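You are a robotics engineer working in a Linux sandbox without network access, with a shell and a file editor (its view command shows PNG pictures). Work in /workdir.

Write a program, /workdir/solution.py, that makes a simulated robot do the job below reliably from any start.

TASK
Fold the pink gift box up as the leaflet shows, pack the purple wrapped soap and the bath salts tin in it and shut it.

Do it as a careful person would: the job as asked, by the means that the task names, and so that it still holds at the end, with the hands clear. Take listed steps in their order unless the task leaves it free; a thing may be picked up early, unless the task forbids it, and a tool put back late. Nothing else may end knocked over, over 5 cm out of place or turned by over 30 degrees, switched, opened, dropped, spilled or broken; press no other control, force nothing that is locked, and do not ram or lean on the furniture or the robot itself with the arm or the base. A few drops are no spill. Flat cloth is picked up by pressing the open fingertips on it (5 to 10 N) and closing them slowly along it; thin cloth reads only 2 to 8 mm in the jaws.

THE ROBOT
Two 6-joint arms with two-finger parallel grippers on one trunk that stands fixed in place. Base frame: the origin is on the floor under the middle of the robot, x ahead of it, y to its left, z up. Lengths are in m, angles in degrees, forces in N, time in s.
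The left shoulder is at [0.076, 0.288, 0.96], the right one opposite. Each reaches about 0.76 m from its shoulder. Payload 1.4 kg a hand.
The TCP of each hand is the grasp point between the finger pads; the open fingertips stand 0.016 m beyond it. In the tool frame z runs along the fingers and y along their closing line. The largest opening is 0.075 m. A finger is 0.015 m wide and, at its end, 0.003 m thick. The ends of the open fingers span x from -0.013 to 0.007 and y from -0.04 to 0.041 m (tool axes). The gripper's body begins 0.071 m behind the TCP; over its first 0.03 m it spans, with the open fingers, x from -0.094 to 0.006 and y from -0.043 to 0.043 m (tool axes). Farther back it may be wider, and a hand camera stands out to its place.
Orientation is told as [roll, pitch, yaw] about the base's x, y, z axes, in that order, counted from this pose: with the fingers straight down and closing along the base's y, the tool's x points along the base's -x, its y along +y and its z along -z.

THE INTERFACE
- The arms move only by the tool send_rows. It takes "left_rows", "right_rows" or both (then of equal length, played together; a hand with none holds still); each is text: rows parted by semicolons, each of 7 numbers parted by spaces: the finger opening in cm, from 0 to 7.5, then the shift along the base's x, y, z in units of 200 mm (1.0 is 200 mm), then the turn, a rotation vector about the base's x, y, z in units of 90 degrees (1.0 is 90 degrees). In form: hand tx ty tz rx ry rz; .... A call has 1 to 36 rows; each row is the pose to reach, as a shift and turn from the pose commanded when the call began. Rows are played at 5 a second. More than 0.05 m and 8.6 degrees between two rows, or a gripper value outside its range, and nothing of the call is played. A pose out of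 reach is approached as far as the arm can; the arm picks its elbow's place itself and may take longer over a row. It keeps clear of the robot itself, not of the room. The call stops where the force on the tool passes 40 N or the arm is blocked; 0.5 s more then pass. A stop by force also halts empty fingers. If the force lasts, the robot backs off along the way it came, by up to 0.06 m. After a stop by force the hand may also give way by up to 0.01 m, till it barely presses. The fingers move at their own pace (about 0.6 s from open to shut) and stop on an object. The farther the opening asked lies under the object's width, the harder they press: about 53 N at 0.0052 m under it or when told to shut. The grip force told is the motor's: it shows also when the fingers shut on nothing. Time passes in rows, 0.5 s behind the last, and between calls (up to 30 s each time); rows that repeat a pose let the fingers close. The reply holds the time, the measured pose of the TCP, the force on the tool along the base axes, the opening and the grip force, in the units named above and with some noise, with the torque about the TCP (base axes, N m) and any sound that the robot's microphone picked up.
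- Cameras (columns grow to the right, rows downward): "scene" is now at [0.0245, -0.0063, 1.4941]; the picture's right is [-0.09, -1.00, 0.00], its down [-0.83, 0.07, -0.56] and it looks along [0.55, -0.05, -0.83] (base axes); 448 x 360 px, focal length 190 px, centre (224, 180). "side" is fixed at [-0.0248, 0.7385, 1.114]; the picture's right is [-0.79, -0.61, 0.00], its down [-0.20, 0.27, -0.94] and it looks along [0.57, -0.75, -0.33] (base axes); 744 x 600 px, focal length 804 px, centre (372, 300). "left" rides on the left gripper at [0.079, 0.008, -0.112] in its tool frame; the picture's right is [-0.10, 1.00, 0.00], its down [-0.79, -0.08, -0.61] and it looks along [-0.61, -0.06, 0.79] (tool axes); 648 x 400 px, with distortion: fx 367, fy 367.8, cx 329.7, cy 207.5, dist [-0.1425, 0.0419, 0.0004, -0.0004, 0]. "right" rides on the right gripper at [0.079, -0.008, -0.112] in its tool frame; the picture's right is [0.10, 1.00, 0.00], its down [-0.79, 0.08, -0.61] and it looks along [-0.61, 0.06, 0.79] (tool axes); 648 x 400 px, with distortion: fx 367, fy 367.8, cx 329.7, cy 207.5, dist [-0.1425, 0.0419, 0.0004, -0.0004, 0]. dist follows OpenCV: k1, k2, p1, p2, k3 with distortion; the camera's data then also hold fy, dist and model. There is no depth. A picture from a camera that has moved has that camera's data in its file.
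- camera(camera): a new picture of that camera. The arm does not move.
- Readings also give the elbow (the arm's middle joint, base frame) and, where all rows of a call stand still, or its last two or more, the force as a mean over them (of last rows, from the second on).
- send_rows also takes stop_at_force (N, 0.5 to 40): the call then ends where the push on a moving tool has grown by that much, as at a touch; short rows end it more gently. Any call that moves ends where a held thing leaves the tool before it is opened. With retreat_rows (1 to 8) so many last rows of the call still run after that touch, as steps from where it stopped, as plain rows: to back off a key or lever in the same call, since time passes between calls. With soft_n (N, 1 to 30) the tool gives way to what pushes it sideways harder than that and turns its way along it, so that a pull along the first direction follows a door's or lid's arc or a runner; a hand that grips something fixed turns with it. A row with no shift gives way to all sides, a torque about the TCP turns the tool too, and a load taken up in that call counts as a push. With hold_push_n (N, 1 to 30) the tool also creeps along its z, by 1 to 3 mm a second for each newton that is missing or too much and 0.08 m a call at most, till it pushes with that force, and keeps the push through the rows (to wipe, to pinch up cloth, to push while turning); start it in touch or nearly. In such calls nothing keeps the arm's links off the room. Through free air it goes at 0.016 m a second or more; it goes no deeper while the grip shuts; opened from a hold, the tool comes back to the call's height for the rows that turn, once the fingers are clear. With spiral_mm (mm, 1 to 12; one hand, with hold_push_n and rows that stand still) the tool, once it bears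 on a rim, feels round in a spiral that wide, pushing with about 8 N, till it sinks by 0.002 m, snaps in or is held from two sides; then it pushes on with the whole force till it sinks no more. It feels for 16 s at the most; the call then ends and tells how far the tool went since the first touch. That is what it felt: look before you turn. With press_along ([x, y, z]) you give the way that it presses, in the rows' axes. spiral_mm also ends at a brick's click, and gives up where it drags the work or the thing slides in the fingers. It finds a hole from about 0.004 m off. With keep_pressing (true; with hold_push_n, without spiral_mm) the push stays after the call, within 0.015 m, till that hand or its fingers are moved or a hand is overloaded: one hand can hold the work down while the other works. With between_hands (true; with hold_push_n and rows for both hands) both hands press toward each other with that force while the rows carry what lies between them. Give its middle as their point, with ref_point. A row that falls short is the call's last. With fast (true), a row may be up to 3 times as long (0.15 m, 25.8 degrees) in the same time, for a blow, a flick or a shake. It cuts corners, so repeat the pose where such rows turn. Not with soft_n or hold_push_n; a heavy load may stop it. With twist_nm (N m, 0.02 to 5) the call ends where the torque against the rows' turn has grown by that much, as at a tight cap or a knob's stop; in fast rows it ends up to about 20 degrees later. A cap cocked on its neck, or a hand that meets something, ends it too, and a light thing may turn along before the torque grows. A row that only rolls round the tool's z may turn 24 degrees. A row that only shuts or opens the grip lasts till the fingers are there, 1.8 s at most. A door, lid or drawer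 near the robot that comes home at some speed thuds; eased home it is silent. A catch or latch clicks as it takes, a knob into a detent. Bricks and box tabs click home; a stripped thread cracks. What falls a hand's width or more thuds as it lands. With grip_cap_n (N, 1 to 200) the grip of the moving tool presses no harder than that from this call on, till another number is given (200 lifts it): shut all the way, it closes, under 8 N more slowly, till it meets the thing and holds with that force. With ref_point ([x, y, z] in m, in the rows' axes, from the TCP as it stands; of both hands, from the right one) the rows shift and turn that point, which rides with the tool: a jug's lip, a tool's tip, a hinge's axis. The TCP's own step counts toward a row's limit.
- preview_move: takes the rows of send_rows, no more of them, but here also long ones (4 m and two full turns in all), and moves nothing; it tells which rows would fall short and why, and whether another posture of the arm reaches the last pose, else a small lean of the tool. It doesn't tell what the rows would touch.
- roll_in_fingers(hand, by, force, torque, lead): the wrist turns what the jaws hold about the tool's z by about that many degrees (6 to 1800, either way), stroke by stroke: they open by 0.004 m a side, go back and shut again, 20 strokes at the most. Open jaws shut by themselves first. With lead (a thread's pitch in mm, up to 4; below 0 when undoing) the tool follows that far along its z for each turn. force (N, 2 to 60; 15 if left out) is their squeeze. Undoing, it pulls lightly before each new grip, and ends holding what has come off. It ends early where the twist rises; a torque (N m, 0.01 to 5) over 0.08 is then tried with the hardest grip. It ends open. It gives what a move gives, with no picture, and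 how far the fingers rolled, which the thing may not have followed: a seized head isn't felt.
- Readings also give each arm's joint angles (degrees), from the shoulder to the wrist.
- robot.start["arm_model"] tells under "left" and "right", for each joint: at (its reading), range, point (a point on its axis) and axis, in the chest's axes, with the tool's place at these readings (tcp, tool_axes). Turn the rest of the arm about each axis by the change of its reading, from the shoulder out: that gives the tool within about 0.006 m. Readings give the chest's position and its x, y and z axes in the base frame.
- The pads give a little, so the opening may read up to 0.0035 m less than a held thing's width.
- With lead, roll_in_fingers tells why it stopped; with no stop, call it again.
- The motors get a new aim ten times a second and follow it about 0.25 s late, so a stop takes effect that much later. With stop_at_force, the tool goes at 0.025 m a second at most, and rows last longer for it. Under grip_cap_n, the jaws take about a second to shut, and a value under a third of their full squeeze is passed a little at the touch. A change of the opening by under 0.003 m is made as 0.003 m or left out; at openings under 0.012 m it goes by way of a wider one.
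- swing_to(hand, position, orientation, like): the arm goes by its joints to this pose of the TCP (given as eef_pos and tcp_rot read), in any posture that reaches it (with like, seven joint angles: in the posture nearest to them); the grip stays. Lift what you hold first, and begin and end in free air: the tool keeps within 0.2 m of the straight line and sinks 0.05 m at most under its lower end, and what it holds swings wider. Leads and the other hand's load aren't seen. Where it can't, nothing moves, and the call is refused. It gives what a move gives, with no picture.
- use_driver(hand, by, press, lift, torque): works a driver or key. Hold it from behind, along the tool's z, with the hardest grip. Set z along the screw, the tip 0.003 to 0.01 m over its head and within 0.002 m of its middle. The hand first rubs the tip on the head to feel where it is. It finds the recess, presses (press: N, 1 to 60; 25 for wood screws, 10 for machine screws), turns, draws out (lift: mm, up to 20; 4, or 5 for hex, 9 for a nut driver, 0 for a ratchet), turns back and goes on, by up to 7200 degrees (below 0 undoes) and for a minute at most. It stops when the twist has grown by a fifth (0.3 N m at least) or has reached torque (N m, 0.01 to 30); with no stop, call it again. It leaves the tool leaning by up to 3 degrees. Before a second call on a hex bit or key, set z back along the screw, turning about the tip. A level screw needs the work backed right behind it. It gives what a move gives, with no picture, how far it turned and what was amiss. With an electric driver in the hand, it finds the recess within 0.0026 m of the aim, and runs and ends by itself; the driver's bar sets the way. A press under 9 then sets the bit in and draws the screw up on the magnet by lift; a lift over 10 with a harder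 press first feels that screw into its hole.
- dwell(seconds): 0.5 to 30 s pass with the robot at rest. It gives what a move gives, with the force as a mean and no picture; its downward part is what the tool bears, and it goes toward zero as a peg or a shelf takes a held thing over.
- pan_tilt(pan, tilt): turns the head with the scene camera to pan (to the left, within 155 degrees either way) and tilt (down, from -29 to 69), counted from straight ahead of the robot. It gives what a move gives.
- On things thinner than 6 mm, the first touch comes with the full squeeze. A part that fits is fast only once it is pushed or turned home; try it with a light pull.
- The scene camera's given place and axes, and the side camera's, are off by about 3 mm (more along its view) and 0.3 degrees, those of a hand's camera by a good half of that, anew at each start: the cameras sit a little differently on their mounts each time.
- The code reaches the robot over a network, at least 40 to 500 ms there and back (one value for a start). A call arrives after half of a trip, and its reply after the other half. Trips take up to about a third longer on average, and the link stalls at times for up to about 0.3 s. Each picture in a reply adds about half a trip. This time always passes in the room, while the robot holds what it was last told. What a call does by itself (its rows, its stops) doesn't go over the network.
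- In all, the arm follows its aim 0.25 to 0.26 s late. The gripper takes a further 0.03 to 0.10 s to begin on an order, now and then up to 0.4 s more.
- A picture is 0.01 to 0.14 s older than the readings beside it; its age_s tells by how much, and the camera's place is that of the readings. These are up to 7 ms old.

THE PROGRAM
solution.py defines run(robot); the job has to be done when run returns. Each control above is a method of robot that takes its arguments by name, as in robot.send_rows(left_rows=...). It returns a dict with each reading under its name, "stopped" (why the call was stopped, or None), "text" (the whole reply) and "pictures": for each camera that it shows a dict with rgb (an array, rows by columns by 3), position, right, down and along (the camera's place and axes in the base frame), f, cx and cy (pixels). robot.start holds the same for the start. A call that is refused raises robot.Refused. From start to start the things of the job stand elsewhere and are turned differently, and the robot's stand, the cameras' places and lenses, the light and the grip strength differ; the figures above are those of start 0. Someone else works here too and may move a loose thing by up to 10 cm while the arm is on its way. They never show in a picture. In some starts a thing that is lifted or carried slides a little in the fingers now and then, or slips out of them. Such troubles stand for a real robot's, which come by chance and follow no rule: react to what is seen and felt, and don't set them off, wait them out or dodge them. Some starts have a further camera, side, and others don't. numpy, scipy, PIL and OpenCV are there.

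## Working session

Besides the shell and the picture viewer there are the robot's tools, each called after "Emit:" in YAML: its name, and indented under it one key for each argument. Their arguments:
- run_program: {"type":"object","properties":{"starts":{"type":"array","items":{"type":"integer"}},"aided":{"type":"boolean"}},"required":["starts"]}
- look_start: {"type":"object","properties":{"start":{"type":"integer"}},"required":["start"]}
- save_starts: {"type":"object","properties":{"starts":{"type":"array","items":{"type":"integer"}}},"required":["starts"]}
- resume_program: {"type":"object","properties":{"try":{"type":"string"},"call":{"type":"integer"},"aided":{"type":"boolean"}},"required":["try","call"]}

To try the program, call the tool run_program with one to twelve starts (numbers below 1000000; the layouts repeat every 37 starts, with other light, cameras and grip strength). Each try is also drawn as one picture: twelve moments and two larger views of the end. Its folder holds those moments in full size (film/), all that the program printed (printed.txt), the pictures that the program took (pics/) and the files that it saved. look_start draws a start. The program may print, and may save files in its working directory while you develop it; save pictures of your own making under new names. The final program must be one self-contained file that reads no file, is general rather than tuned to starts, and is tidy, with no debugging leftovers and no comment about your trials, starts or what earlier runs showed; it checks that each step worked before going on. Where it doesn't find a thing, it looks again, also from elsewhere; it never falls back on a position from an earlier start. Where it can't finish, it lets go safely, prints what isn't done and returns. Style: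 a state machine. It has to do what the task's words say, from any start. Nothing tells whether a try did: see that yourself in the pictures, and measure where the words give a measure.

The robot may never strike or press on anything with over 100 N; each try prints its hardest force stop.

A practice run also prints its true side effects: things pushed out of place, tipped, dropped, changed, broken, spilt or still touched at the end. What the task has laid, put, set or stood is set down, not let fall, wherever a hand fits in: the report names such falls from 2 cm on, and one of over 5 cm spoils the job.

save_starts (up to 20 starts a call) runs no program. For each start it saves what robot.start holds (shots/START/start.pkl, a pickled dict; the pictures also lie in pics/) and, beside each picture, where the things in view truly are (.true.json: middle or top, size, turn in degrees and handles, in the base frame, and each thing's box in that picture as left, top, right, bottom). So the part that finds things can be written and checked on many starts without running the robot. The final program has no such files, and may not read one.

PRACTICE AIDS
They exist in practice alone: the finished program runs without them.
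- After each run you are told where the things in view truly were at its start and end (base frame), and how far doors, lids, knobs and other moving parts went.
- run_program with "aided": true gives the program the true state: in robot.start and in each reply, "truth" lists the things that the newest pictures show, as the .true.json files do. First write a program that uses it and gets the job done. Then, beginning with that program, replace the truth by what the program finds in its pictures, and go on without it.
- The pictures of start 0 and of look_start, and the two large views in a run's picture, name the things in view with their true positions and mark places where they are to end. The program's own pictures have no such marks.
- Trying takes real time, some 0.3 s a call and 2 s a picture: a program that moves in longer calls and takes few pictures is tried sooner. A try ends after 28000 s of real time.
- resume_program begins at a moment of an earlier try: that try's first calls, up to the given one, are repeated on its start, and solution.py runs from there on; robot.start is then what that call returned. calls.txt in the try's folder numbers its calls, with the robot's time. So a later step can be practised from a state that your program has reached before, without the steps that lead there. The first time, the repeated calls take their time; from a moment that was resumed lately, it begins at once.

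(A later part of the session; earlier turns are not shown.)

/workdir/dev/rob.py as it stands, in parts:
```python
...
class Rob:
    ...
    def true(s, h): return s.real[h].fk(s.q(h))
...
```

```bash
cd /workdir/dev; cat flatfit.py t5.py; for e in e22 e23 e24 e25 e26 e28 e29; do echo "--- $e"; cat $e.py; done
```

```text
HALF = np.array([(0,-177.5),(28,-177.5),(28.5,-180),(60.5,-180),(61,-177.5),(76,-177.5),(78,-129.3),(78.5,-122.6),(81.5,-122.6),(81.5,-68.2),
  (84.3,-68.2),(84.3,-126.5),(121,-126.5),(131.3,-106.5),(131.3,-68.2),(132.7,-68.2),(132.7,68.2),(131.3,68.2),(131.3,106),(121,126.5),(84.3,126.5),(84.3,68.2),
  (81,68.2),(81,122.7),(77.1,122.7),(77.1,128.5),(86,131),(96,140),(105,151),(113,163),(120.5,176),(120.5,233),(77.1,248),(77.1,255.6),(72,255.6),(61,298),(0,298)]) / 1000
SLOT = np.array([(26.5,-66.5),(26.5,-61.5),(62.5,-61.5),(62.5,-66.5)]) / 1000
def edge_points(half=None, slot=None, step=0.005):
    half = HALF if half is None else half; slot = SLOT if slot is None else slot
    segs = list(zip(half[:-1], half[1:])) + list(zip(slot, np.roll(slot, -1, 0)))
    P, N, I = [], [], []
    for i, (a, b) in enumerate(segs):
        L = np.linalg.norm(b - a)
        if L < 0.008: continue
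        d = (b - a) / L
        for t in np.linspace(0.003, L - 0.003, max(2, int(L / step))):
            for m in (1, -1):
                p = a + d * t
                P.append([m * p[0], p[1], 0.0015]); N.append([m * d[1], -d[0], 0]); I.append(i)
    return np.array(P), np.array(N), np.array(I)
EP, EN, EI = edge_points()
def find_edges(pic, img, uv, n, reach):
    t = np.arange(-reach - 3, reach + 3.01, 0.5)
    tan = n[:, ::-1] * [1, -1]
    prof = sum(pic.sample(img, uv[:, None] + k * tan[:, None] + t[None, :, None] * n[:, None]) for k in (-1, 0, 1)) / 3
    g = prof[:, :-2] - prof[:, 2:]
    inner = np.minimum(prof[:, :-8], prof[:, 1:-7])
    g = g[:, 5:-5]; inner = inner[:, :g.shape[1]]; tt = t[6:-6]
    level = np.percentile(prof[:, 0], 70)
    sc = np.minimum(g / level, 0.25 + 0.1 * g / level) * np.clip((inner / level - 0.55) / 0.2, 0, 1) * np.exp(-0.5 * (tt / (0.9 * reach)) ** 2)
    j = np.clip(sc.argmax(1), 1, len(tt) - 2); r = np.arange(len(j))
    for _ in range(2):
        j = np.clip(j + (g[r, j + 1] > g[r, j]).astype(int) - (g[r, j - 1] > g[r, j]), 1, len(tt) - 2)
    a, b, c = g[r, j - 1], g[r, j], g[r, j + 1]
    off = tt[j] + 0.5 * np.clip(0.5 * (a - c) / np.minimum(a - 2 * b + c, -1e-6), -1, 1)
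    return off, sc[r, j] > 0.04
def fit_flat(pic, C, reaches=(24, 16, 10, 6, 4, 3, 3), prior=(0.02, 0.1)):
    """C: blank in camera's frame."""
    img = cv2.GaussianBlur(pic.rgb[..., 2].astype(np.float32), (0, 0), 0.7)
    C0 = C.copy()
    for reach in reaches:
        P = apply(C, EP); uv = pic.project(P)
        tan = pic.project(apply(C, EP + 1e-3 * np.cross(EZ, EN))) - uv
        n = tan[:, ::-1] * [1, -1]; n /= np.linalg.norm(n, axis=1)[:, None] + 1e-12
        n *= np.sign(np.sum(n * (pic.project(apply(C, EP + 1e-3 * EN)) - uv), 1))[:, None]
        vis = pic.inside(uv, 4) & (P[:, 2] > 0.03)
        off, ok = find_edges(pic, img, uv[vis], n[vis], reach)
        idx = np.flatnonzero(vis)[ok]; tgt = (uv[vis] + off[:, None] * n[vis])[ok]; n = n[idx]
        for it in range(5):
            P = apply(C, EP[idx]); u = pic.project(P); r = np.sum((tgt - u) * n, 1)
            G = np.stack([np.sum((pic.project(P + 1e-5 * e) - u) * n, 1) / 1e-5 for e in np.eye(3)], 1)
            J = np.c_[G, np.cross(P, G)]
            sig = max(0.4, reach / 6 * (2 if it < 2 else 1))
            w = 1 / (1 + (r / sig) ** 2) ** (1 if it < 2 else 2) / (sig * 3) ** 2
            D = C @ inv(C0); e0 = np.r_[D[:3, 3], rotvec(D[:3, :3])]
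            Lm = np.diag(1 / np.repeat(prior, 3) ** 2)
            H = J.T @ (J * w[:, None]) + Lm
            d = np.linalg.solve(H, J.T @ (w * r) - Lm @ e0)
            C = frame(turn(d[3:]), d[:3]) @ C
    good = np.abs(r) < 1.0
    return C, dict(n=int(good.sum()), of=int(vis.sum()), rms=float(np.sqrt(np.mean(r[good] ** 2))), idx=idx[good], tgt=tgt[good], H=H)
def draw_flat(pic, C, info=None, z=2):
    im = cv2.resize(pic.rgb[..., ::-1], None, fx=z, fy=z, interpolation=cv2.INTER_CUBIC)
    for u in pic.project(apply(C, EP)): cv2.circle(im, tuple(int(x) for x in (u + 0.5) * z), 1, (255, 0, 0), -1)
    if info:
        for u in info['tgt']: cv2.circle(im, tuple(int(x) for x in (u + 0.5) * z), 1, (0, 160, 0), -1)
    return im
exec(open('dev/t3.py').read().split('for key,obs')[0]); exec(open('dev/flatfit.py').read())
log=pickle.load(open('runs/012_start0/log.pkl','rb'))
for key,obs in data.items():
    ch=mk(obs[0]['ch']); obs=[o for o in obs if o['n']>100]
    for o in obs: o['q'],_=ch.ik(o['tool'],o['q'])
    Mm=obs[0]['M']
    def res(x,raw=False):
        out=[]
        for o in obs:
            T=ch.fk(o['q']+x[:6])@frame(turn(x[9:12]),x[6:9])
            Bx=o['B']@frame(turn(x[15:18]),x[12:15])
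            out.append(gap(T,Bx@inv(o['C'])@inv(Mm)))
        out=np.array(out)
        if raw: return out
        return np.r_[(out/np.repeat([0.0007,0.003],3)).ravel(),x[:6]/0.05,x[6:9]/0.002,x[9:12]/0.005,x[12:15]/0.02,x[15:18]/0.03]
    x=least_squares(res,np.zeros(18),loss='soft_l1').x; r=res(x,True)
    print(key,'rms',(r[:,:3].std(0)*1000).round(1),np.degrees(r[:,3:].std(0)).round(2),'dq',np.degrees(x[:6]).round(1),'mount',(x[6:9]*1000).round(1),np.degrees(x[9:12]).round(1),'blank',(x[12:15]*1000).round(1),np.degrees(x[15:18]).round(2))
    if key==(0,'left'):
        print(np.degrees([o['q'] for o in obs]).round(0))
        B=obs[0]['B']@frame(turn(x[15:18]),x[12:15])
        for name,k,r,cmd in log:
            if name=='camera' and k['camera']=='left':
                st=r['state']; T=frame(from_rpy(st['left_tcp_rot']),st['left_eef_pos']); q,_=ch.ik(T,np.radians(st['left_joint angles'])[ch.used])
                Tt=ch.fk(q+x[:6])@frame(turn(x[9:12]),x[6:9]); print(apply(inv(B)@Tt,[0,-.03,.016])*1000)
--- e22
def run(robot):
    b = begin(robot); n = 'left side'
    for top, rest in ((145, 80), (152, 85)):
        o = b.strokes(n, 51.2, (-40, 0, 40), top)[0]; P('== stroke', brief(o), np.round(o['path'][-1])); b.park(OTHER[o['h']])
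        b.stroke(o, trace=top > 100, wait=8 * (top > 150)); b.rebox(); guess(b, n, rest)
    n = 'right side'
    for top, rest in ((24, 6), (60, 20), (70, 30)):
        o = b.strokes(n, 51.2, (-40, 0, 40), top)[0]; P('== stroke', brief(o), np.round(o['path'][-1])); b.park(OTHER[o['h']])
        b.stroke(o); b.rebox(); guess(b, n, rest)
    o = b.swings(n, 51.2, (-40, 0, 40), 0)[0]; P('== swing', brief(o)); b.park(OTHER[o['h']]); b.take(o); P('taken', b.look('taken'))
    b.swing(o['h'], o['H'], o['last']); P('last', b.look('last')); b.swing(o['h'], o['H'], o['last'] * 0.55); b.drop(o['h']); b.rebox(); guess(b, n, 65)
    o = b.strokes(n, 51.2, (-40, 0, 40), 152)[0]; P('== stroke', brief(o), np.round(o['path'][-1])); b.park(OTHER[o['h']])
    b.stroke(o, trace=True, wait=8); b.rebox()
    b.save()
--- e23
def ear(b, n, top=145):
    a, o = with_holder(b, lambda B: b.rolls(n, 38, 3, top, B), [OTHER[n.split()[0]] + ' side'], 0.02)
    h = o['h']; b.park(h); b.grab(a); b.grab(o, 0.024); b.G = o['G']; P('held', b.look('held'))
    b.swing(h, o['H'], o['top'], push=0 * EZ); P('top', b.look('top'), b.wrench(h))
    b.call('dwell', seconds=10)
    b.swing(h, o['H'], o['top'] * 0.55, push=0 * EZ); b.drop(h, 0.02); b.drop(a['h']); b.rebox(); guess(b, n, o['top'] * 0.55)
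def work(robot):
    b = begin(robot); guess(b, 'left side', 78)
    fold_flap(b, 'right side', 51.2, (-40, 0, 40))
    for n in ('left front ear', 'right back ear', 'left back ear', 'right front ear'): ear(b, n)
--- e24
def work(robot):
    b = begin(robot)
    a, o = with_holder(b, b.fronts, ['right side'], 0.055, upright=True, tilt=('back wall', 10)); h, g = o['h'], a['h']; T = a['poses'][-1]
    b.park(h); b.grab(a); b.go(g, dict(T=T, push=-2 * EZ), step=0.005); P('held', b.look('held'))
    b.transit(h, front_pose(o, 150, 60, 55, 0), 0.0)
    K = b.Hs('back wall'); b.go(g, K @ bend(-10) @ inv(K) @ T, astep=3, hold=1); P('tilted', b.look('tilted'))
    H = o['H']; b.at[h] = TIP
    row = lambda x, z, phi, w, F: dict(T=front_pose(o, x, z, phi, w), grip=w / 1000, push=H[:3, :3] @ [np.real(F), 0, np.imag(F)])
    tip = lambda: b.at_now(h, H, TIP + [0, o['flip'] * (b.last[h + '_grip_width'] / 2 + 0.0015), 0]).round(1)
    b.go(h, *[row(*k) for k in FRONT[:3]], step=0.012); P('under', tip(), b.look('under'))
    b.go(g, T, dict(push=-10 * EZ), astep=3); P('flat', b.look())
    for i, j in ((3, 6), (6, 9), (9, 12), (12, 15), (15, 17), (17, 19), (19, 21)):
        b.go(h, *[row(*k) for k in FRONT[i:j]], step=0.008, hold=1); P(j, np.round(FRONT[j - 1][:2]), tip(), b.look(f'k{j}'), b.wrench(h))
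    b.go(h, dict(grip=0.0), hold=4); P('shut', tip(), b.look('shut'), b.wrench(h)); b.call('dwell', seconds=5)
    b.drop(h, 0.03); P('free', b.look('free')); b.drop(g); b.rebox(); b.look('end')
--- e25
def work(robot):
    b = begin(robot)
    a, o = with_holder(b, b.fronts, ['right side'], 0.055, upright=True, tilt=('back wall', 10)); h, g = o['h'], a['h']; T = a['poses'][-1]
    b.park(h); b.grab(a); b.go(g, dict(T=T, push=-2 * EZ), step=0.005); P('held', b.look('held')); B0, T0 = b.B, b.true(g)
    b.transit(h, front_pose(o, 150, 60, 55, 0), 0.0)
    K = b.Hs('back wall'); b.go(g, K @ bend(-10) @ inv(K) @ T, astep=3, hold=1); P('tilted', b.look())
    b.at[h] = TIP
    def follow():
        M = b.true(g) @ inv(T0) @ B0; o['H'] = b.Hs('front wall', flat(M[0, 3], M[1, 3], np.arctan2(M[1, 0], M[0, 0]))); P('follow', fm(apply(inv(B0), M[:3, 3]) * 1000))
    row = lambda x, z, phi, w, F: dict(T=front_pose(o, x, z, phi, w), grip=w / 1000, push=o['H'][:3, :3] @ [np.real(F), 0, np.imag(F)])
    tip = lambda: b.at_now(h, o['H'], TIP + [0, o['flip'] * (b.last[h + '_grip_width'] / 2 + 0.0015), 0]).round(1)
    b.go(h, *[row(*k) for k in FRONT[:3]], step=0.012); P('under', tip(), b.look())
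    b.go(g, T, dict(push=-10 * EZ), astep=3); P('flat', b.look()); follow()
    for i, j in ((3, 9), (9, 12), (12, 15)):
        b.go(h, *[row(*k) for k in FRONT[i:j]], step=0.008, hold=1); P(j, np.round(FRONT[j - 1][:2]), tip(), b.look(f'k{j}'), b.wrench(h))
    follow(); down = 6
    for x, z, phi, w, F in FRONT[15:19]:
        for i in range(6):
            b.go(h, row(x, z, phi, min(55, w + 8), -1j * down), step=0.008, hold=1); P(np.round((x, z)), down, tip(), b.look(), b.wrench(h))
            if tip()[2] < z + 4: break
            down += 3
        b.look('k')
    b.go(h, row(-10, 16, 90, 7, -1j * down), step=0.004); P('in', tip(), b.look('in'), b.wrench(h))
    b.go(h, dict(grip=0.0, push=0 * EZ), hold=4); P('shut', tip(), b.look('shut'), b.wrench(h)); b.call('dwell', seconds=2)
    b.drop(h, 0.03); P('free', b.look('free')); b.drop(g); b.rebox(); b.look('end')
--- e26
def work(robot):
    b = begin(robot); H = b.Hs('front wall')
    opts = product(h=HANDS, flip=(1, -1), tau=(-30, -15, 0, 15, 30), y=(-20, 0, 20))
    for o in opts:
        p = lambda z: hand(H, 90, o['tau'], o['flip'], (-5, o['y'], z)); o.update(poses=[p(90), p(60), p(54)], cost=abs(o['tau']) / 100 + abs(o['y']) / 300)
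    o = b.rank(opts, 0.0)[0]; P(brief(o)); h = o['h']
    b.transit(h, o['poses'][0], 0.0); b.go(h, o['poses'][1], hold=1); b.settle(h); b.go(h, o['poses'][2], step=0.003)
    for f in (5, 10, 15, 20, 26):
        b.go(h, dict(push=-f * EZ), hold=2); P(f, b.at_now(h, H, TIP).round(1), b.look(str(f)), b.wrench(h))
    b.go(h, dict(push=0 * EZ), o['poses'][0]); P(b.look('free')); b.park(h); b.call('dwell', seconds=10); P(b.look('end'))
--- e28
def fine(b): b.shoot('side'); return ' '.join(f"{k}={b.truth[k]['now']:.1f}" for k in ('front wall', 'wall top', 'inner wall', 'left side', 'right side'))
def work(robot):
    b = begin(robot); H = b.Hs('front wall')
    opts = product(h=HANDS, flip=(1, -1), tau=(-30, -15, 0, 15, 30), y=(-20, 0, 20))
    for o in opts:
        p = lambda z: hand(H, 90, o['tau'], o['flip'], (-4, o['y'], z)); o.update(poses=[p(90), p(60), p(12)], cost=abs(o['tau']) / 100 + abs(o['y']) / 300)
    o = b.rank(opts, 0.03)[0]; P(brief(o)); h = o['h']
    b.transit(h, o['poses'][0], 0.03); b.go(h, o['poses'][1], o['poses'][2], hold=1, step=0.012); b.settle(h)
    for f in (4, 7, 10, 15, 25, 60):
        b.go(h, dict(grip=0.0), hold=10, grip_cap_n=f); P(f, b.at_now(h, H, TIP).round(1), fine(b), b.wrench(h), b.last[h + '_grip_force'])
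        b.go(h, dict(push=-10 * EZ), hold=2); P('  down', b.at_now(h, H, TIP).round(1), fine(b), b.wrench(h))
        b.go(h, dict(push=0 * EZ), dict(grip=0.02), hold=3); P('  open', fine(b))
    b.go(h, o['poses'][0]); P(b.look('free'))
--- e29
def fine(b): b.shoot('side'); return ' '.join(f"{k}={b.truth[k]['now']:.1f}" for k in ('front wall', 'wall top', 'inner wall', 'left side', 'right side'))
def work(robot):
    b = begin(robot); H = b.Hs('front wall')
    opts = product(h=HANDS, flip=(1, -1), tau=(-30, -15, 0, 15, 30), y=(-20, 0, 20))
    for o in opts:
        p = lambda z: hand(H, 90, o['tau'], o['flip'], (-5, o['y'], z)); o.update(poses=[p(90), p(60), p(54)], cost=abs(o['tau']) / 100 + abs(o['y']) / 300)
    o = b.rank(opts, 0.0)[0]; P(brief(o)); h = o['h']
    b.transit(h, o['poses'][0], 0.0); b.go(h, o['poses'][1], hold=1); b.settle(h); b.go(h, o['poses'][2], step=0.003)
    for f in (5, 10, 15, 20, 26):
        b.go(h, dict(push=-f * EZ), hold=2); P(f, b.at_now(h, H, TIP).round(1), fine(b), b.wrench(h))
    b.go(h, dict(push=0 * EZ), o['poses'][0]); P(fine(b)); b.park(h); b.call('dwell', seconds=10); P(fine(b))
```

```bash
cd /workdir; python3 dev/t5.py 2>&1 | grep rms | cut -c1-230; head -30 dev/t3.py | cut -c1-200; for r in 034 035 036 037 038 039 040 041 042; do echo "-- $r"; grep -h "== pair\|== arrange" runs/${r}_start0/out.txt | cut -c1-250; done
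```

```text
(0, 'left') rms [0.7 1.5 1.4] [0.31 0.35 0.16] dq [ 0.2 -0.3  1.7  1.6  1.4  2.5] mount [ 0.8 -0.8 -1.2] [-0.1  0.  -0. ] blank [-15.8  -2.7  -2.1] [-0.3   0.5   0.38]
(0, 'right') rms [1.  1.  0.8] [0.2  0.33 0.25] dq [-0.1  0.2  0.6  0.3 -0.2  0.3] mount [-0.2 -0.5  1.5] [ 0.  -0.1  0. ] blank [-5.8 -0.6 -1.9] [0.46 0.99 0.01]
(18, 'left') rms [1.4 0.9 0.6] [0.27 0.44 0.26] dq [ 0.4 -0.2  1.3 -0.4  2.4 -5.1] mount [-0.3  0.1 -1.1] [-0.   0.2  0. ] blank [  2.1 -10.2  -1.1] [-0.32 -0.35  0.19]
(18, 'right') rms [0.9 1.2 1. ] [0.29 0.3  0.2 ] dq [-0.5 -0.1  1.2 -1.5 -1.9 -0. ] mount [ 1.  -1.1  0.6] [-0.2 -0.2  0. ] blank [-1.1 -4.   1.5] [-1.36 -0.4  -0.07]
(31, 'left') rms [1.1 1.3 0.8] [0.26 0.37 0.16] dq [ 0.1  0.6  1.1 -0.6 -0.2 -0.2] mount [-0.9 -0.9 -4.3] [0.2 0.4 0. ] blank [-8.5 -0.5 -3.1] [0.08 1.53 0.14]
(31, 'right') rms [3.3 3.5 4.5] [0.75 0.63 0.15] dq [-0.3 -0.5  0.8 -2.3 -2.4  5.7] mount [-0.7 -1.5 -1.1] [-0.  -0.1  0. ] blank [3.3 7.8 2.2] [0.4  0.19 0.53]
(32, 'left') rms [0.8 1.  1.3] [0.24 0.25 0.21] dq [ 0.4 -0.3  1.3 -3.6  0.6  2.5] mount [-1.1  1.8 -0.6] [-0.1  0.2 -0. ] blank [-7.4 -0.4 -2.4] [ 0.43 -0.49  0.06]
(32, 'right') rms [1.3 1.  1. ] [0.31 0.42 0.16] dq [-0.2  0.2  0.6  2.7  0.5  4.5] mount [-0.8 -0.5  0.1] [-0.2  0.4  0. ] blank [11.   3.1  2.6] [-0.29 -1.23 -0.94]
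exec(open('dev/base.py').read())
import pickle
from scipy.optimize import least_squares
data=pickle.load(open('dev/cal.pkl','rb'))
def mk(D):
    ch=Chain.__new__(Chain); ch.__dict__=D; return ch
def grav(ch,q):
    L=ch.links(q); pts=[(1,(ch.point[1]+ch.point[2])/2,1.3),(2,(ch.point[2]+ch.point[3])/2,1.0),(3,ch.point[4],0.45),(4,ch.point[5],0.4),(5,apply(ch.tool,(-0.04,0,-0.1)),0.7)]
    t=np.zeros(6)
    for k,p,m in pts:
        P=apply(L[k],p)
        for j in range(k+1): t[j]+=np.cross(P-apply(L[j],ch.point[j]),[0,0,-9.81*m])@(L[j][:3,:3]@ch.axis[j])
    return t
for key,obs in data.items():
    ch=mk(obs[0]['ch']); obs=[o for o in obs if o['n']>100]
    for o in obs:
        o['q'],_=ch.ik(o['tool'],o['q']); o['g']=grav(ch,o['q']); o['s']=np.tanh(np.degrees(o['qc']-o['q'])/0.15)
    Mm=obs[0]['M'].copy(); Mm[:3,3]=np.mean([o['M'][:3,3] for o in obs],0); Mm[:3,:3]=Rotation.from_matrix([o['M'][:3,:3] for o in obs]).mean().as_matrix()
    def res(x,mode,raw=False):
        out=[]
        for o in obs:
            dq=x[:6].copy()
            if 'g' in mode: dq+=x[18:24]*o['g']
            if 's' in mode: dq+=x[24:30]*o['s']
            if 'b' in mode: dq+=x[30:36]*np.tanh(o['g']/0.05)
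            T=ch.fk(o['q']+dq)@frame(turn(x[9:12]),x[6:9])
            Bx=frame(turn(x[15:18]),x[12:15])@o['B']
            e=gap(T,Bx@inv(o['C'])@inv(Mm)); out.append(e)
        out=np.array(out)
        if raw: return out
-- 034
-- 035
== pair 1.93 {'name': 'right side', 'h': 'left', 'flip': -1, 'tau': 40, 'y': 40, 'room': 2.13, 'score': 0.91} {'h': 'right', 'flip': 1, 'tau': 90, 'top': 145, 'room': 1.38, 'score': 1.02}
== pair 1.55 {'name': 'left side', 'h': 'right', 'flip': 1, 'tau': 20, 'y': 40, 'room': 1.29, 'score': 0.96} {'h': 'left', 'flip': -1, 'tau': 75, 'top': 145, 'room': 0.65, 'score': 0.58}
== arrange 1.87 [0.41 0.1 ] -11.0 {'name': 'left side', 'h': 'left', 'flip': 1, 'tau': -20, 'y': -35, 'room': 0.98, 'score': 0.78}
== pair 1.87 {'name': 'right side', 'h': 'right', 'flip': 1, 'tau': -40, 'y': -40, 'room': 2.2, 'score': 0.91} {'h': 'left', 'flip': -1, 'tau': 75, 'top': 145, 'room': 1.28, 'score': 0.96}
== arrange 1.83 [0.41 0.  ] -41.0 {'name': 'left side', 'h': 'left', 'flip': 1, 'tau': 0, 'y': -35, 'room': 1.12, 'score': 0.94}
== pair 1.87 {'name': 'left side', 'h': 'left', 'flip': -1, 'tau': 0, 'y': -40, 'room': 2.77, 'score': 1.14} {'h': 'right', 'flip': 1, 'tau': 90, 'top': 145, 'room': 0.74, 'score': 0.73}
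-- 036
== arrange 1.63 [0.41 0.05] -10.0 {'name': 'left side', 'h': 'left', 'flip': -1, 'tau': -20, 'y': 0, 'room': 1.07, 'score': 0.92}
== pair 1.62 {'name': 'right side', 'h': 'left', 'flip': 1, 'tau': 40, 'y': 40, 'room': 0.81, 'score': 0.65} {'h': 'right', 'flip': 1, 'tau': 0, 'y': 0, 'room': 0.93, 'score': 0.97}
-- 037
== arrange 1.7 [0.455 0.1  ] 5.0 {'name': 'left side', 'h': 'left', 'flip': 1, 'tau': -20, 'y': 0, 'room': 1.64, 'score': 0.95}
== pair 1.68 {'name': 'right side', 'h': 'left', 'flip': 1, 'tau': 0, 'y': 30, 'room': 1.08, 'score': 1.05} {'h': 'right', 'flip': 1, 'tau': -30, 'y': -30, 'room': 0.98, 'score': 0.63}
-- 038
== arrange 1.7 [0.455 0.1  ] 5.0 {'name': 'left side', 'h': 'left', 'flip': 1, 'tau': -20, 'y': 0, 'room': 1.64, 'score': 0.95}
== pair 1.7 {'name': 'right side', 'h': 'left', 'flip': 1, 'tau': 0, 'y': 30, 'room': 1.07, 'score': 1.05} {'h': 'right', 'flip': 1, 'tau': -30, 'y': -30, 'room': 1.01, 'score': 0.65}
-- 039
-- 040
-- 041
-- 042
```

```bash
cd /workdir; cat /tmp/top.py | head -30; ls shots/5 shots/5/pics; python3 - <<'EOF'
import json,glob
names=set()
for s in range(37):
    for f in glob.glob(f'shots/{s}/pics/*.true.json'):
        d=json.load(open(f)); d=d if isinstance(d,list) else d['things']
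        names|={t['name'] for t in d}
print(sorted(n for n in names if 'gift box' not in n))
EOF
```

```text
exec(open('/workdir/dev/base.py').read()); import pickle, json, sys
ims=[]
S=3.0 # mm per px
xs=np.arange(0.85,0.05,-S/1000); ys=np.arange(0.65,-0.5,-S/1000)
X,Y=np.meshgrid(xs,ys,indexing='ij'); Pw=np.stack([X,Y,0*X+0.72],-1)
for k in map(int,sys.argv[1].split(',')):
    st=pickle.load(open(f'/workdir/shots/{k}/start.pkl','rb')); p=Picture(st['pictures']['scene'])
    uv=p.project(apply(inv(p.pose),Pw)); im=p.sample(p.rgb,uv)[...,::-1].copy()
    px=lambda x,y:(int((0.65-y)*1000/S),int((0.85-x)*1000/S))
    for y in (.3,-.3): cv2.circle(im,px(.06,y),int(510/S),(0,200,0),1)
    for x in (.3,.4,.5,.6): cv2.line(im,px(x,.01),px(x,-.01),(0,0,255),1)
    cv2.putText(im,str(k),(5,25),0,0.9,(0,0,255),2); ims.append(im)
while len(ims)%4: ims.append(ims[0]*0)
cv2.imwrite('/workdir/view/a.png',np.vstack([np.hstack(ims[i:i+4]) for i in range(0,len(ims),4)]))
shots/5:
pics
start.pkl

shots/5/pics:
000_left.json
000_left.png
000_left.true.json
000_right.json
000_right.png
000_right.true.json
000_scene.json
000_scene.png
000_scene.true.json
000_side.json
000_side.png
000_side.true.json
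['bath salts tin', 'black soap tray', 'purple wrapped soap']
```

```bash
cd /workdir; python3 /tmp/top.py 1,2,3,4,5,6,8,9,10,13,14,15; cp /tmp/top.py dev/top.py; python3 - <<'EOF'
import json,glob,pickle
for s in range(37):
    T={}
    for f in glob.glob(f'shots/{s}/pics/*.true.json'):
        d=json.load(open(f)); d=d if isinstance(d,list) else d['things']
        for t in d: T[t['name']]=t
    g=lambda n: (T[n]['centre'][:2],round(T[n]['yaw'])) if n in T else None
    st=pickle.load(open(f'shots/{s}/start.pkl','rb'))
    print(s,g('pink gift box'),g('black soap tray'),st['left_eef_pos'][:2],st['head pan, tilt'],len(st['pictures']))
EOF
```

```text
0 ([0.462, 0.098], -14) None [0.3249, 0.0751] [-5.1, 56.2] 4
1 ([0.469, 0.245], 168) None [0.3607, 0.2247] [3.5, 51.6] 4
2 ([0.426, 0.262], -176) None [0.2739, 0.1908] [9.4, 52.5] 4
3 ([0.397, 0.243], -148) None [0.2836, 0.1751] [6.1, 55.9] 4
4 ([0.511, 0.112], 147) None [0.3046, 0.1392] [-10.1, 58.0] 4
5 ([0.488, 0.076], 163) ([0.52, -0.317], -97) [0.2875, 0.4274] [-22.0, 48.2] 4
6 ([0.35, 0.246], -150) None [0.3508, 0.1803] [15.8, 64.4] 4
7 ([0.501, 0.246], 33) None [0.3504, 0.1829] [1.7, 52.0] 4
8 ([0.332, 0.26], 175) None [0.3356, 0.3086] [12.2, 64.4] 4
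9 ([0.447, 0.222], 172) None [0.2954, 0.1551] [19.9, 49.3] 4
10 ([0.478, 0.181], -180) None [0.3106, 0.1222] [-0.8, 50.2] 4
11 ([0.421, 0.273], -4) None [0.3231, 0.2283] [24.8, 58.3] 4
12 ([0.416, 0.267], 2) None [0.3483, 0.1833] [-8.6, 63.4] 4
13 ([0.429, 0.266], -167) None [0.3324, 0.2107] [12.0, 48.2] 4
14 ([0.472, 0.175], 174) ([0.561, -0.257], -89) [0.3266, 0.5237] [4.7, 64.2] 4
15 ([0.486, 0.102], 145) ([0.513, -0.256], -97) [0.2874, 0.4316] [-14.8, 51.2] 4
16 ([0.48, 0.195], 162) ([0.555, -0.201], -95) [0.3733, 0.1948] [3.5, 58.2] 4
17 ([0.41, 0.244], 15) None [0.3398, 0.1987] [13.8, 68.8] 4
18 ([0.357, 0.158], -160) ([0.409, -0.262], -86) [0.3004, 0.1486] [0.5, 65.0] 4
19 ([0.472, 0.23], 172) None [0.2562, 0.466] [3.3, 48.3] 4
20 ([0.552, 0.21], 143) None [0.3031, 0.5516] [-11.2, 61.7] 4
21 ([0.448, 0.183], 160) ([0.393, -0.245], -96) [0.343, 0.5028] [-14.6, 51.6] 4
22 ([0.475, 0.044], 29) ([0.454, -0.299], -75) [0.3768, 0.4453] [-7.4, 68.8] 4
23 ([0.449, 0.321], -9) None [0.3256, 0.3056] [9.4, 63.7] 4
24 ([0.419, 0.221], 165) None [0.3235, 0.2273] [4.9, 61.9] 4
25 ([0.482, 0.136], 141) None [0.314, 0.1105] [-3.8, 58.3] 4
26 ([0.467, 0.191], 148) ([0.514, -0.26], -110) [0.2999, 0.1461] [6.6, 58.4] 4
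27 ([0.494, 0.259], 162) None [0.3423, 0.2427] [14.2, 50.8] 4
28 ([0.495, 0.133], 169) ([0.564, -0.25], -82) [0.3502, 0.4929] [-16.9, 49.5] 4
29 ([0.398, 0.248], -160) ([0.442, -0.194], -85) [0.3189, 0.2321] [0.9, 59.9] 4
30 ([0.452, 0.229], -163) None [0.3093, 0.129] [13.3, 68.8] 4
31 ([0.372, 0.163], 6) ([0.408, -0.209], -96) [0.271, 0.4502] [-3.5, 64.5] 4
32 ([0.381, 0.14], 161) None [0.2571, 0.0901] [14.1, 63.6] 4
33 ([0.528, 0.173], -173) None [0.3713, 0.1381] [8.6, 67.4] 4
34 ([0.474, 0.274], -174) ([0.501, -0.102], -86) [0.264, 0.5818] [25.1, 62.0] 4
35 ([0.553, 0.113], 153) ([0.565, -0.3], -93) [0.3469, 0.4974] [-11.7, 50.7] 4
36 ([0.491, 0.209], -17) None [0.3879, 0.1722] [0.1, 63.7] 4
```

View /workdir/view/a.png

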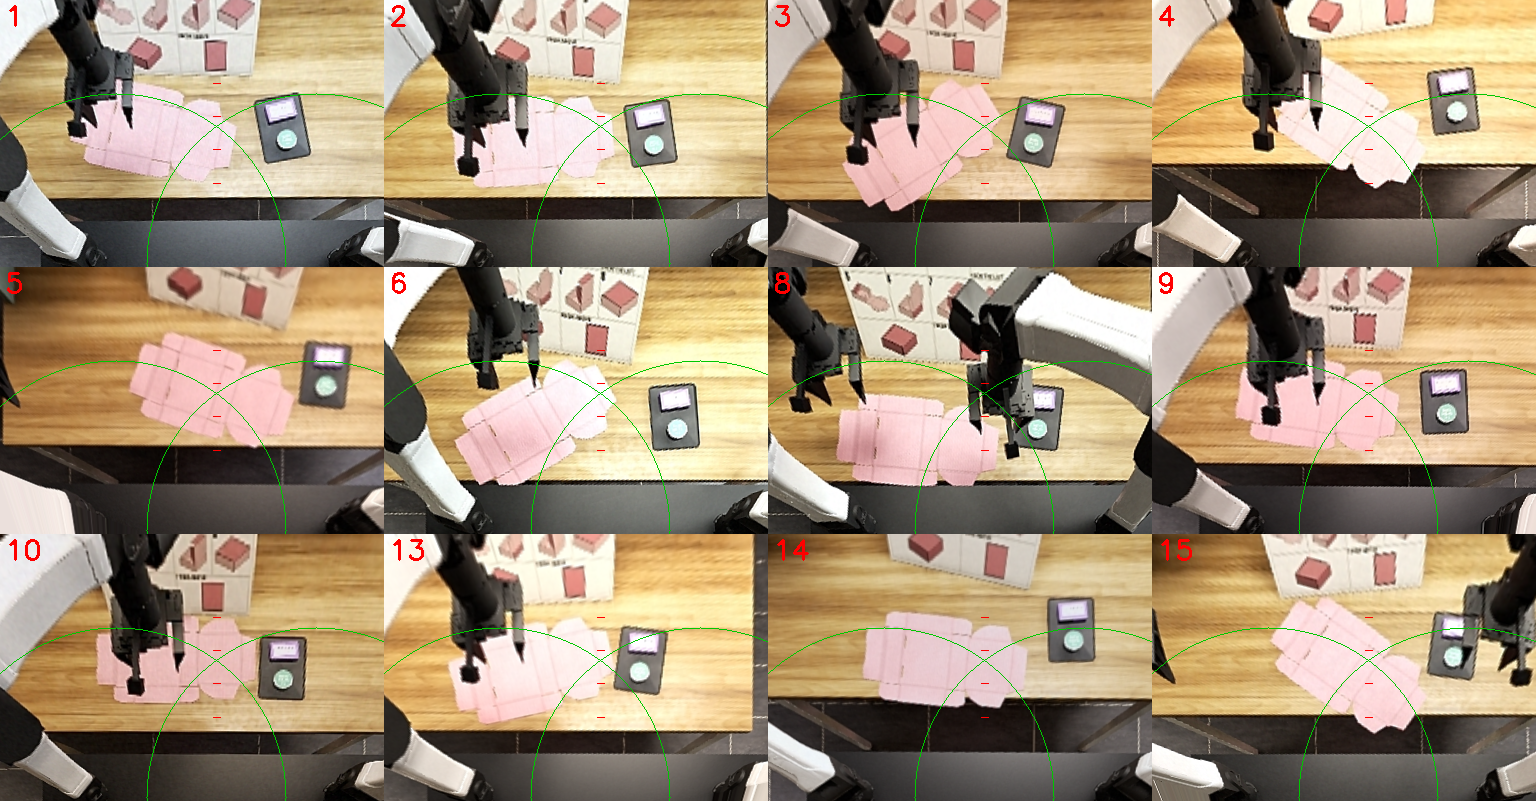

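```bash
cd /workdir; ls; wc -l dev/*.py | tail -70; cat dev/base.py
```

```text
dev
pics
runs
shots
solution.py
start0
view
   118 dev/base.py
    10 dev/body.py
    26 dev/box.py
    47 dev/dry.py
    27 dev/e1.py
    41 dev/e10.py
    42 dev/e11.py
    11 dev/e12.py
    21 dev/e13.py
    12 dev/e14.py
    22 dev/e15.py
    29 dev/e16.py
    27 dev/e17.py
    23 dev/e18.py
    29 dev/e19.py
    22 dev/e2.py
    16 dev/e20.py
     7 dev/e21.py
    14 dev/e22.py
    10 dev/e23.py
    15 dev/e24.py
    25 dev/e25.py
    10 dev/e26.py
     6 dev/e27.py
    13 dev/e28.py
    11 dev/e29.py
    32 dev/e3.py
     4 dev/e30.py
     9 dev/e31.py
    10 dev/e32.py
    14 dev/e33.py
     4 dev/e34.py
    11 dev/e35.py
     5 dev/e36.py
    10 dev/e37.py
     9 dev/e38.py
    25 dev/e39.py
    27 dev/e4.py
    16 dev/e40.py
     7 dev/e41.py
     9 dev/e42.py
    28 dev/e43.py
    29 dev/e44.py
    38 dev/e45.py
    32 dev/e5.py
    37 dev/e6.py
    29 dev/e7.py
    39 dev/e8.py
    39 dev/e9.py
    64 dev/flatfit.py
    54 dev/lib0.py
   346 dev/ops.py
    97 dev/plan.py
   108 dev/prim.py
    36 dev/rect.py
   103 dev/rob.py
    20 dev/sheet.py
    25 dev/t1.py
    20 dev/t10.py
    19 dev/t2.py
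    35 dev/t3.py
    13 dev/t4.py
    24 dev/t5.py
    11 dev/t6.py
    27 dev/t7.py
    46 dev/t8.py
    21 dev/t9.py
    14 dev/top.py
     8 dev/trace.py
  2189 total
import copy
import numpy as np
import cv2
from scipy.spatial import cKDTree
from scipy.spatial.transform import Rotation
np.set_printoptions(precision=4, suppress=True, linewidth=220)
HANDS = ('left', 'right')
DOWN = np.diag([-1.0, 1.0, -1.0])
EX, EY, EZ = np.eye(3)

def unit(v):
    v = np.asarray(v, float); return v / np.linalg.norm(v)
def turn(v):
    return cv2.Rodrigues(np.asarray(v, float))[0]
def rotvec(R):
    return Rotation.from_matrix(R).as_rotvec()
def frame(R=np.eye(3), p=(0, 0, 0)):
    T = np.eye(4); T[:3, :3] = R; T[:3, 3] = p; return T
def inv(T):
    return frame(T[:3, :3].T, -T[:3, :3].T @ T[:3, 3])
def apply(T, P):
    return np.asarray(P, float) @ T[:3, :3].T + T[:3, 3]
def about(point, axis, angle):
    R = turn(np.asarray(axis, float) * angle); return frame(R, point - R @ point)
def from_rpy(a):
    return Rotation.from_euler('xyz', a, degrees=True).as_matrix() @ DOWN
def to_rpy(R):
    return Rotation.from_matrix(R @ DOWN).as_euler('xyz', degrees=True)
def flat(x, y, yaw, z=0.7215):
    return frame(turn(EZ * yaw), (x, y, z))
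def gap(A, B):
    return np.r_[A[:3, 3] - B[:3, 3], rotvec(A[:3, :3] @ B[:3, :3].T)]

class Chain:
    """Kinematics of one arm."""
    def __init__(s, model, chest):
        k = [i for i, (lo, hi) in enumerate(model['range']) if hi > lo]
        s.used = k
        s.q0 = np.radians(model['at'])[k]
        s.lo, s.hi = np.radians(model['range'])[k].T
        s.point = np.array(model['point'])[k] + chest
        s.axis = np.array([unit(model['axis'][i]) for i in k])
        u, _, vt = np.linalg.svd(np.array(model['tool_axes']).T)
        s.tool = frame(u @ vt, np.array(model['tcp']) + chest)
    def adjusted(s, x):
        """The chain with joint offsets x[:6], a tool offset x[6:12] and a base offset x[12:18]."""
        c = copy.copy(s); W = frame(turn(x[15:18]), x[12:15])
        c.q0 = s.q0 - x[:6]; c.point = apply(W, s.point); c.axis = s.axis @ W[:3, :3].T
        c.tool = W @ s.tool @ frame(turn(x[9:12]), x[6:9])
        return c
    def links(s, q):
        T = np.eye(4); out = []
        for p, a, d in zip(s.point, s.axis, q - s.q0):
            T = T @ about(p, a, d); out.append(T)
        return out
    def fk(s, q):
        return s.links(q)[-1] @ s.tool
    def jac(s, q):
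        L = s.links(q); T = L[-1] @ s.tool
        A = np.array([M[:3, :3] @ a for M, a in zip(L, s.axis)])
        P = np.array([apply(M, p) for M, p in zip(L, s.point)])
        return T, np.hstack([np.cross(A, T[:3, 3] - P), A]).T
    def solve(s, T):
        """Joint angles for many poses at once, and by how much (m) the wrist is out of reach."""
        T = np.asarray(T); o, up = s.point[0], s.axis[0] * np.sign(s.axis[0, 2])
        n0, a5, a6 = s.axis[1], s.axis[4], s.axis[5]; r0 = np.cross(n0, up)
        wrist = s.point[5] + a6 * ((s.point[4] - s.point[5]) @ a6)
        p = (np.r_[s.point[1:4], [wrist]] - o) @ (r0 + 1j * up)
        M = T @ inv(s.tool); R = M[:, :3, :3]; w = R @ wrist + M[:, :3, 3] - o; roll = R @ a6
        az = np.arctan2(w @ n0, w @ r0); c, n = np.cos(az)[:, None], np.sin(az)[:, None]
        r, side = c * r0 + n * n0, c * n0 - n * r0
        five = np.cross(side, roll) * np.sign(np.cross(n0, a6) @ a5); five /= np.linalg.norm(five, axis=1)[:, None] + 1e-12
        pitch = (np.sum(five * r, 1) + 1j * five @ up) / (a5 @ (r0 + 1j * up))
        d = np.sum(w * r, 1) + 1j * w @ up - (p[3] - p[2]) * pitch - p[0]
        l1, l2 = abs(p[1] - p[0]), abs(p[2] - p[1])
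        upper = d / abs(d) * np.exp(1j * np.arccos(np.clip((l1 ** 2 + abs(d) ** 2 - l2 ** 2) / (2 * l1 * abs(d)), -1, 1))) * l1
        u, f = upper / (p[1] - p[0]), (d - upper) / (p[2] - p[1])
        signed = lambda a, b, axis: np.arctan2(np.sum(np.cross(a, b) * axis, -1), np.sum(a * b, -1))
        q5 = signed(np.cross(five, side), roll, five) - signed(np.cross(a5, n0), a6, a5)
        dq = np.c_[az * np.sign(s.axis[0, 2]), -np.angle(u), -np.angle(f / u), -np.angle(pitch / f), q5, signed(five, R @ a5, roll)]
        mid = (s.lo + s.hi) / 2
        return (s.q0 + dq - mid + np.pi) % (2 * np.pi) - np.pi + mid, np.maximum(abs(d) - l1 - l2, 0)
    def margin(s, T):
        q, out = s.solve(T)
        return np.degrees(np.minimum(q - s.lo - np.radians([0, 0, 20, 0, 15, 0]), s.hi - q - np.radians([0, 0, 0, 0, 15, 0])).min(1)) - 1000 * out
    def ik(s, goal, q, its=30):
        q = q.copy(); w = np.array([1, 1, 1, .2, .2, .2])
        for _ in range(its):
            T, J = s.jac(q); e = gap(goal, T) * w
            if np.linalg.norm(e) < 2e-5: break
            J = J * w[:, None]
            d = np.linalg.solve(J.T @ J + 1e-5 * np.eye(6), J.T @ e)
            q = np.clip(q + d * min(1, 0.4 / np.abs(d).max()), s.lo, s.hi)
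        return q, np.linalg.norm(e)

class Picture:
    def __init__(s, d):
        s.rgb = d['rgb']
        u, _, vt = np.linalg.svd(np.array([d['right'], d['down'], d['along']], float).T)
        s.pose = frame(u @ vt, d['position'])
        s.f = np.array([d['f'], d.get('fy', d['f'])]); s.c = np.array([d['cx'], d['cy']]) - 0.5
        s.k = np.array(d.get('dist', np.zeros(5)), float)
        s.h, s.w = s.rgb.shape[:2]
    def project(s, P):
        """P in the camera's frame."""
        z = np.maximum(P[..., 2], 1e-3); x, y = P[..., 0] / z, P[..., 1] / z
        r2 = np.minimum(x * x + y * y, 4.0); k1, k2, p1, p2, k3 = s.k
        g = 1 + r2 * (k1 + r2 * (k2 + r2 * k3))
        return np.stack([x * g + 2 * p1 * x * y + p2 * (r2 + 2 * x * x), y * g + p1 * (r2 + 2 * y * y) + 2 * p2 * x * y], -1) * s.f + s.c
    def rays(s, uv):
        K = np.array([[s.f[0], 0, s.c[0]], [0, s.f[1], s.c[1]], [0, 0, 1]])
        n = cv2.undistortPointsIter(np.asarray(uv, float).reshape(-1, 1, 2), K, s.k, None, None, (3, 20, 1e-6))[:, 0]
        return np.c_[n, np.ones(len(n))]
    def sample(s, img, uv):
        uv = np.asarray(uv, np.float32)
        return cv2.remap(img, uv[..., 0], uv[..., 1], cv2.INTER_LINEAR, borderMode=cv2.BORDER_REPLICATE)
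    def inside(s, uv, m=2):
        return (uv[..., 0] > m) & (uv[..., 0] < s.w - 1 - m) & (uv[..., 1] > m) & (uv[..., 1] < s.h - 1 - m)
```

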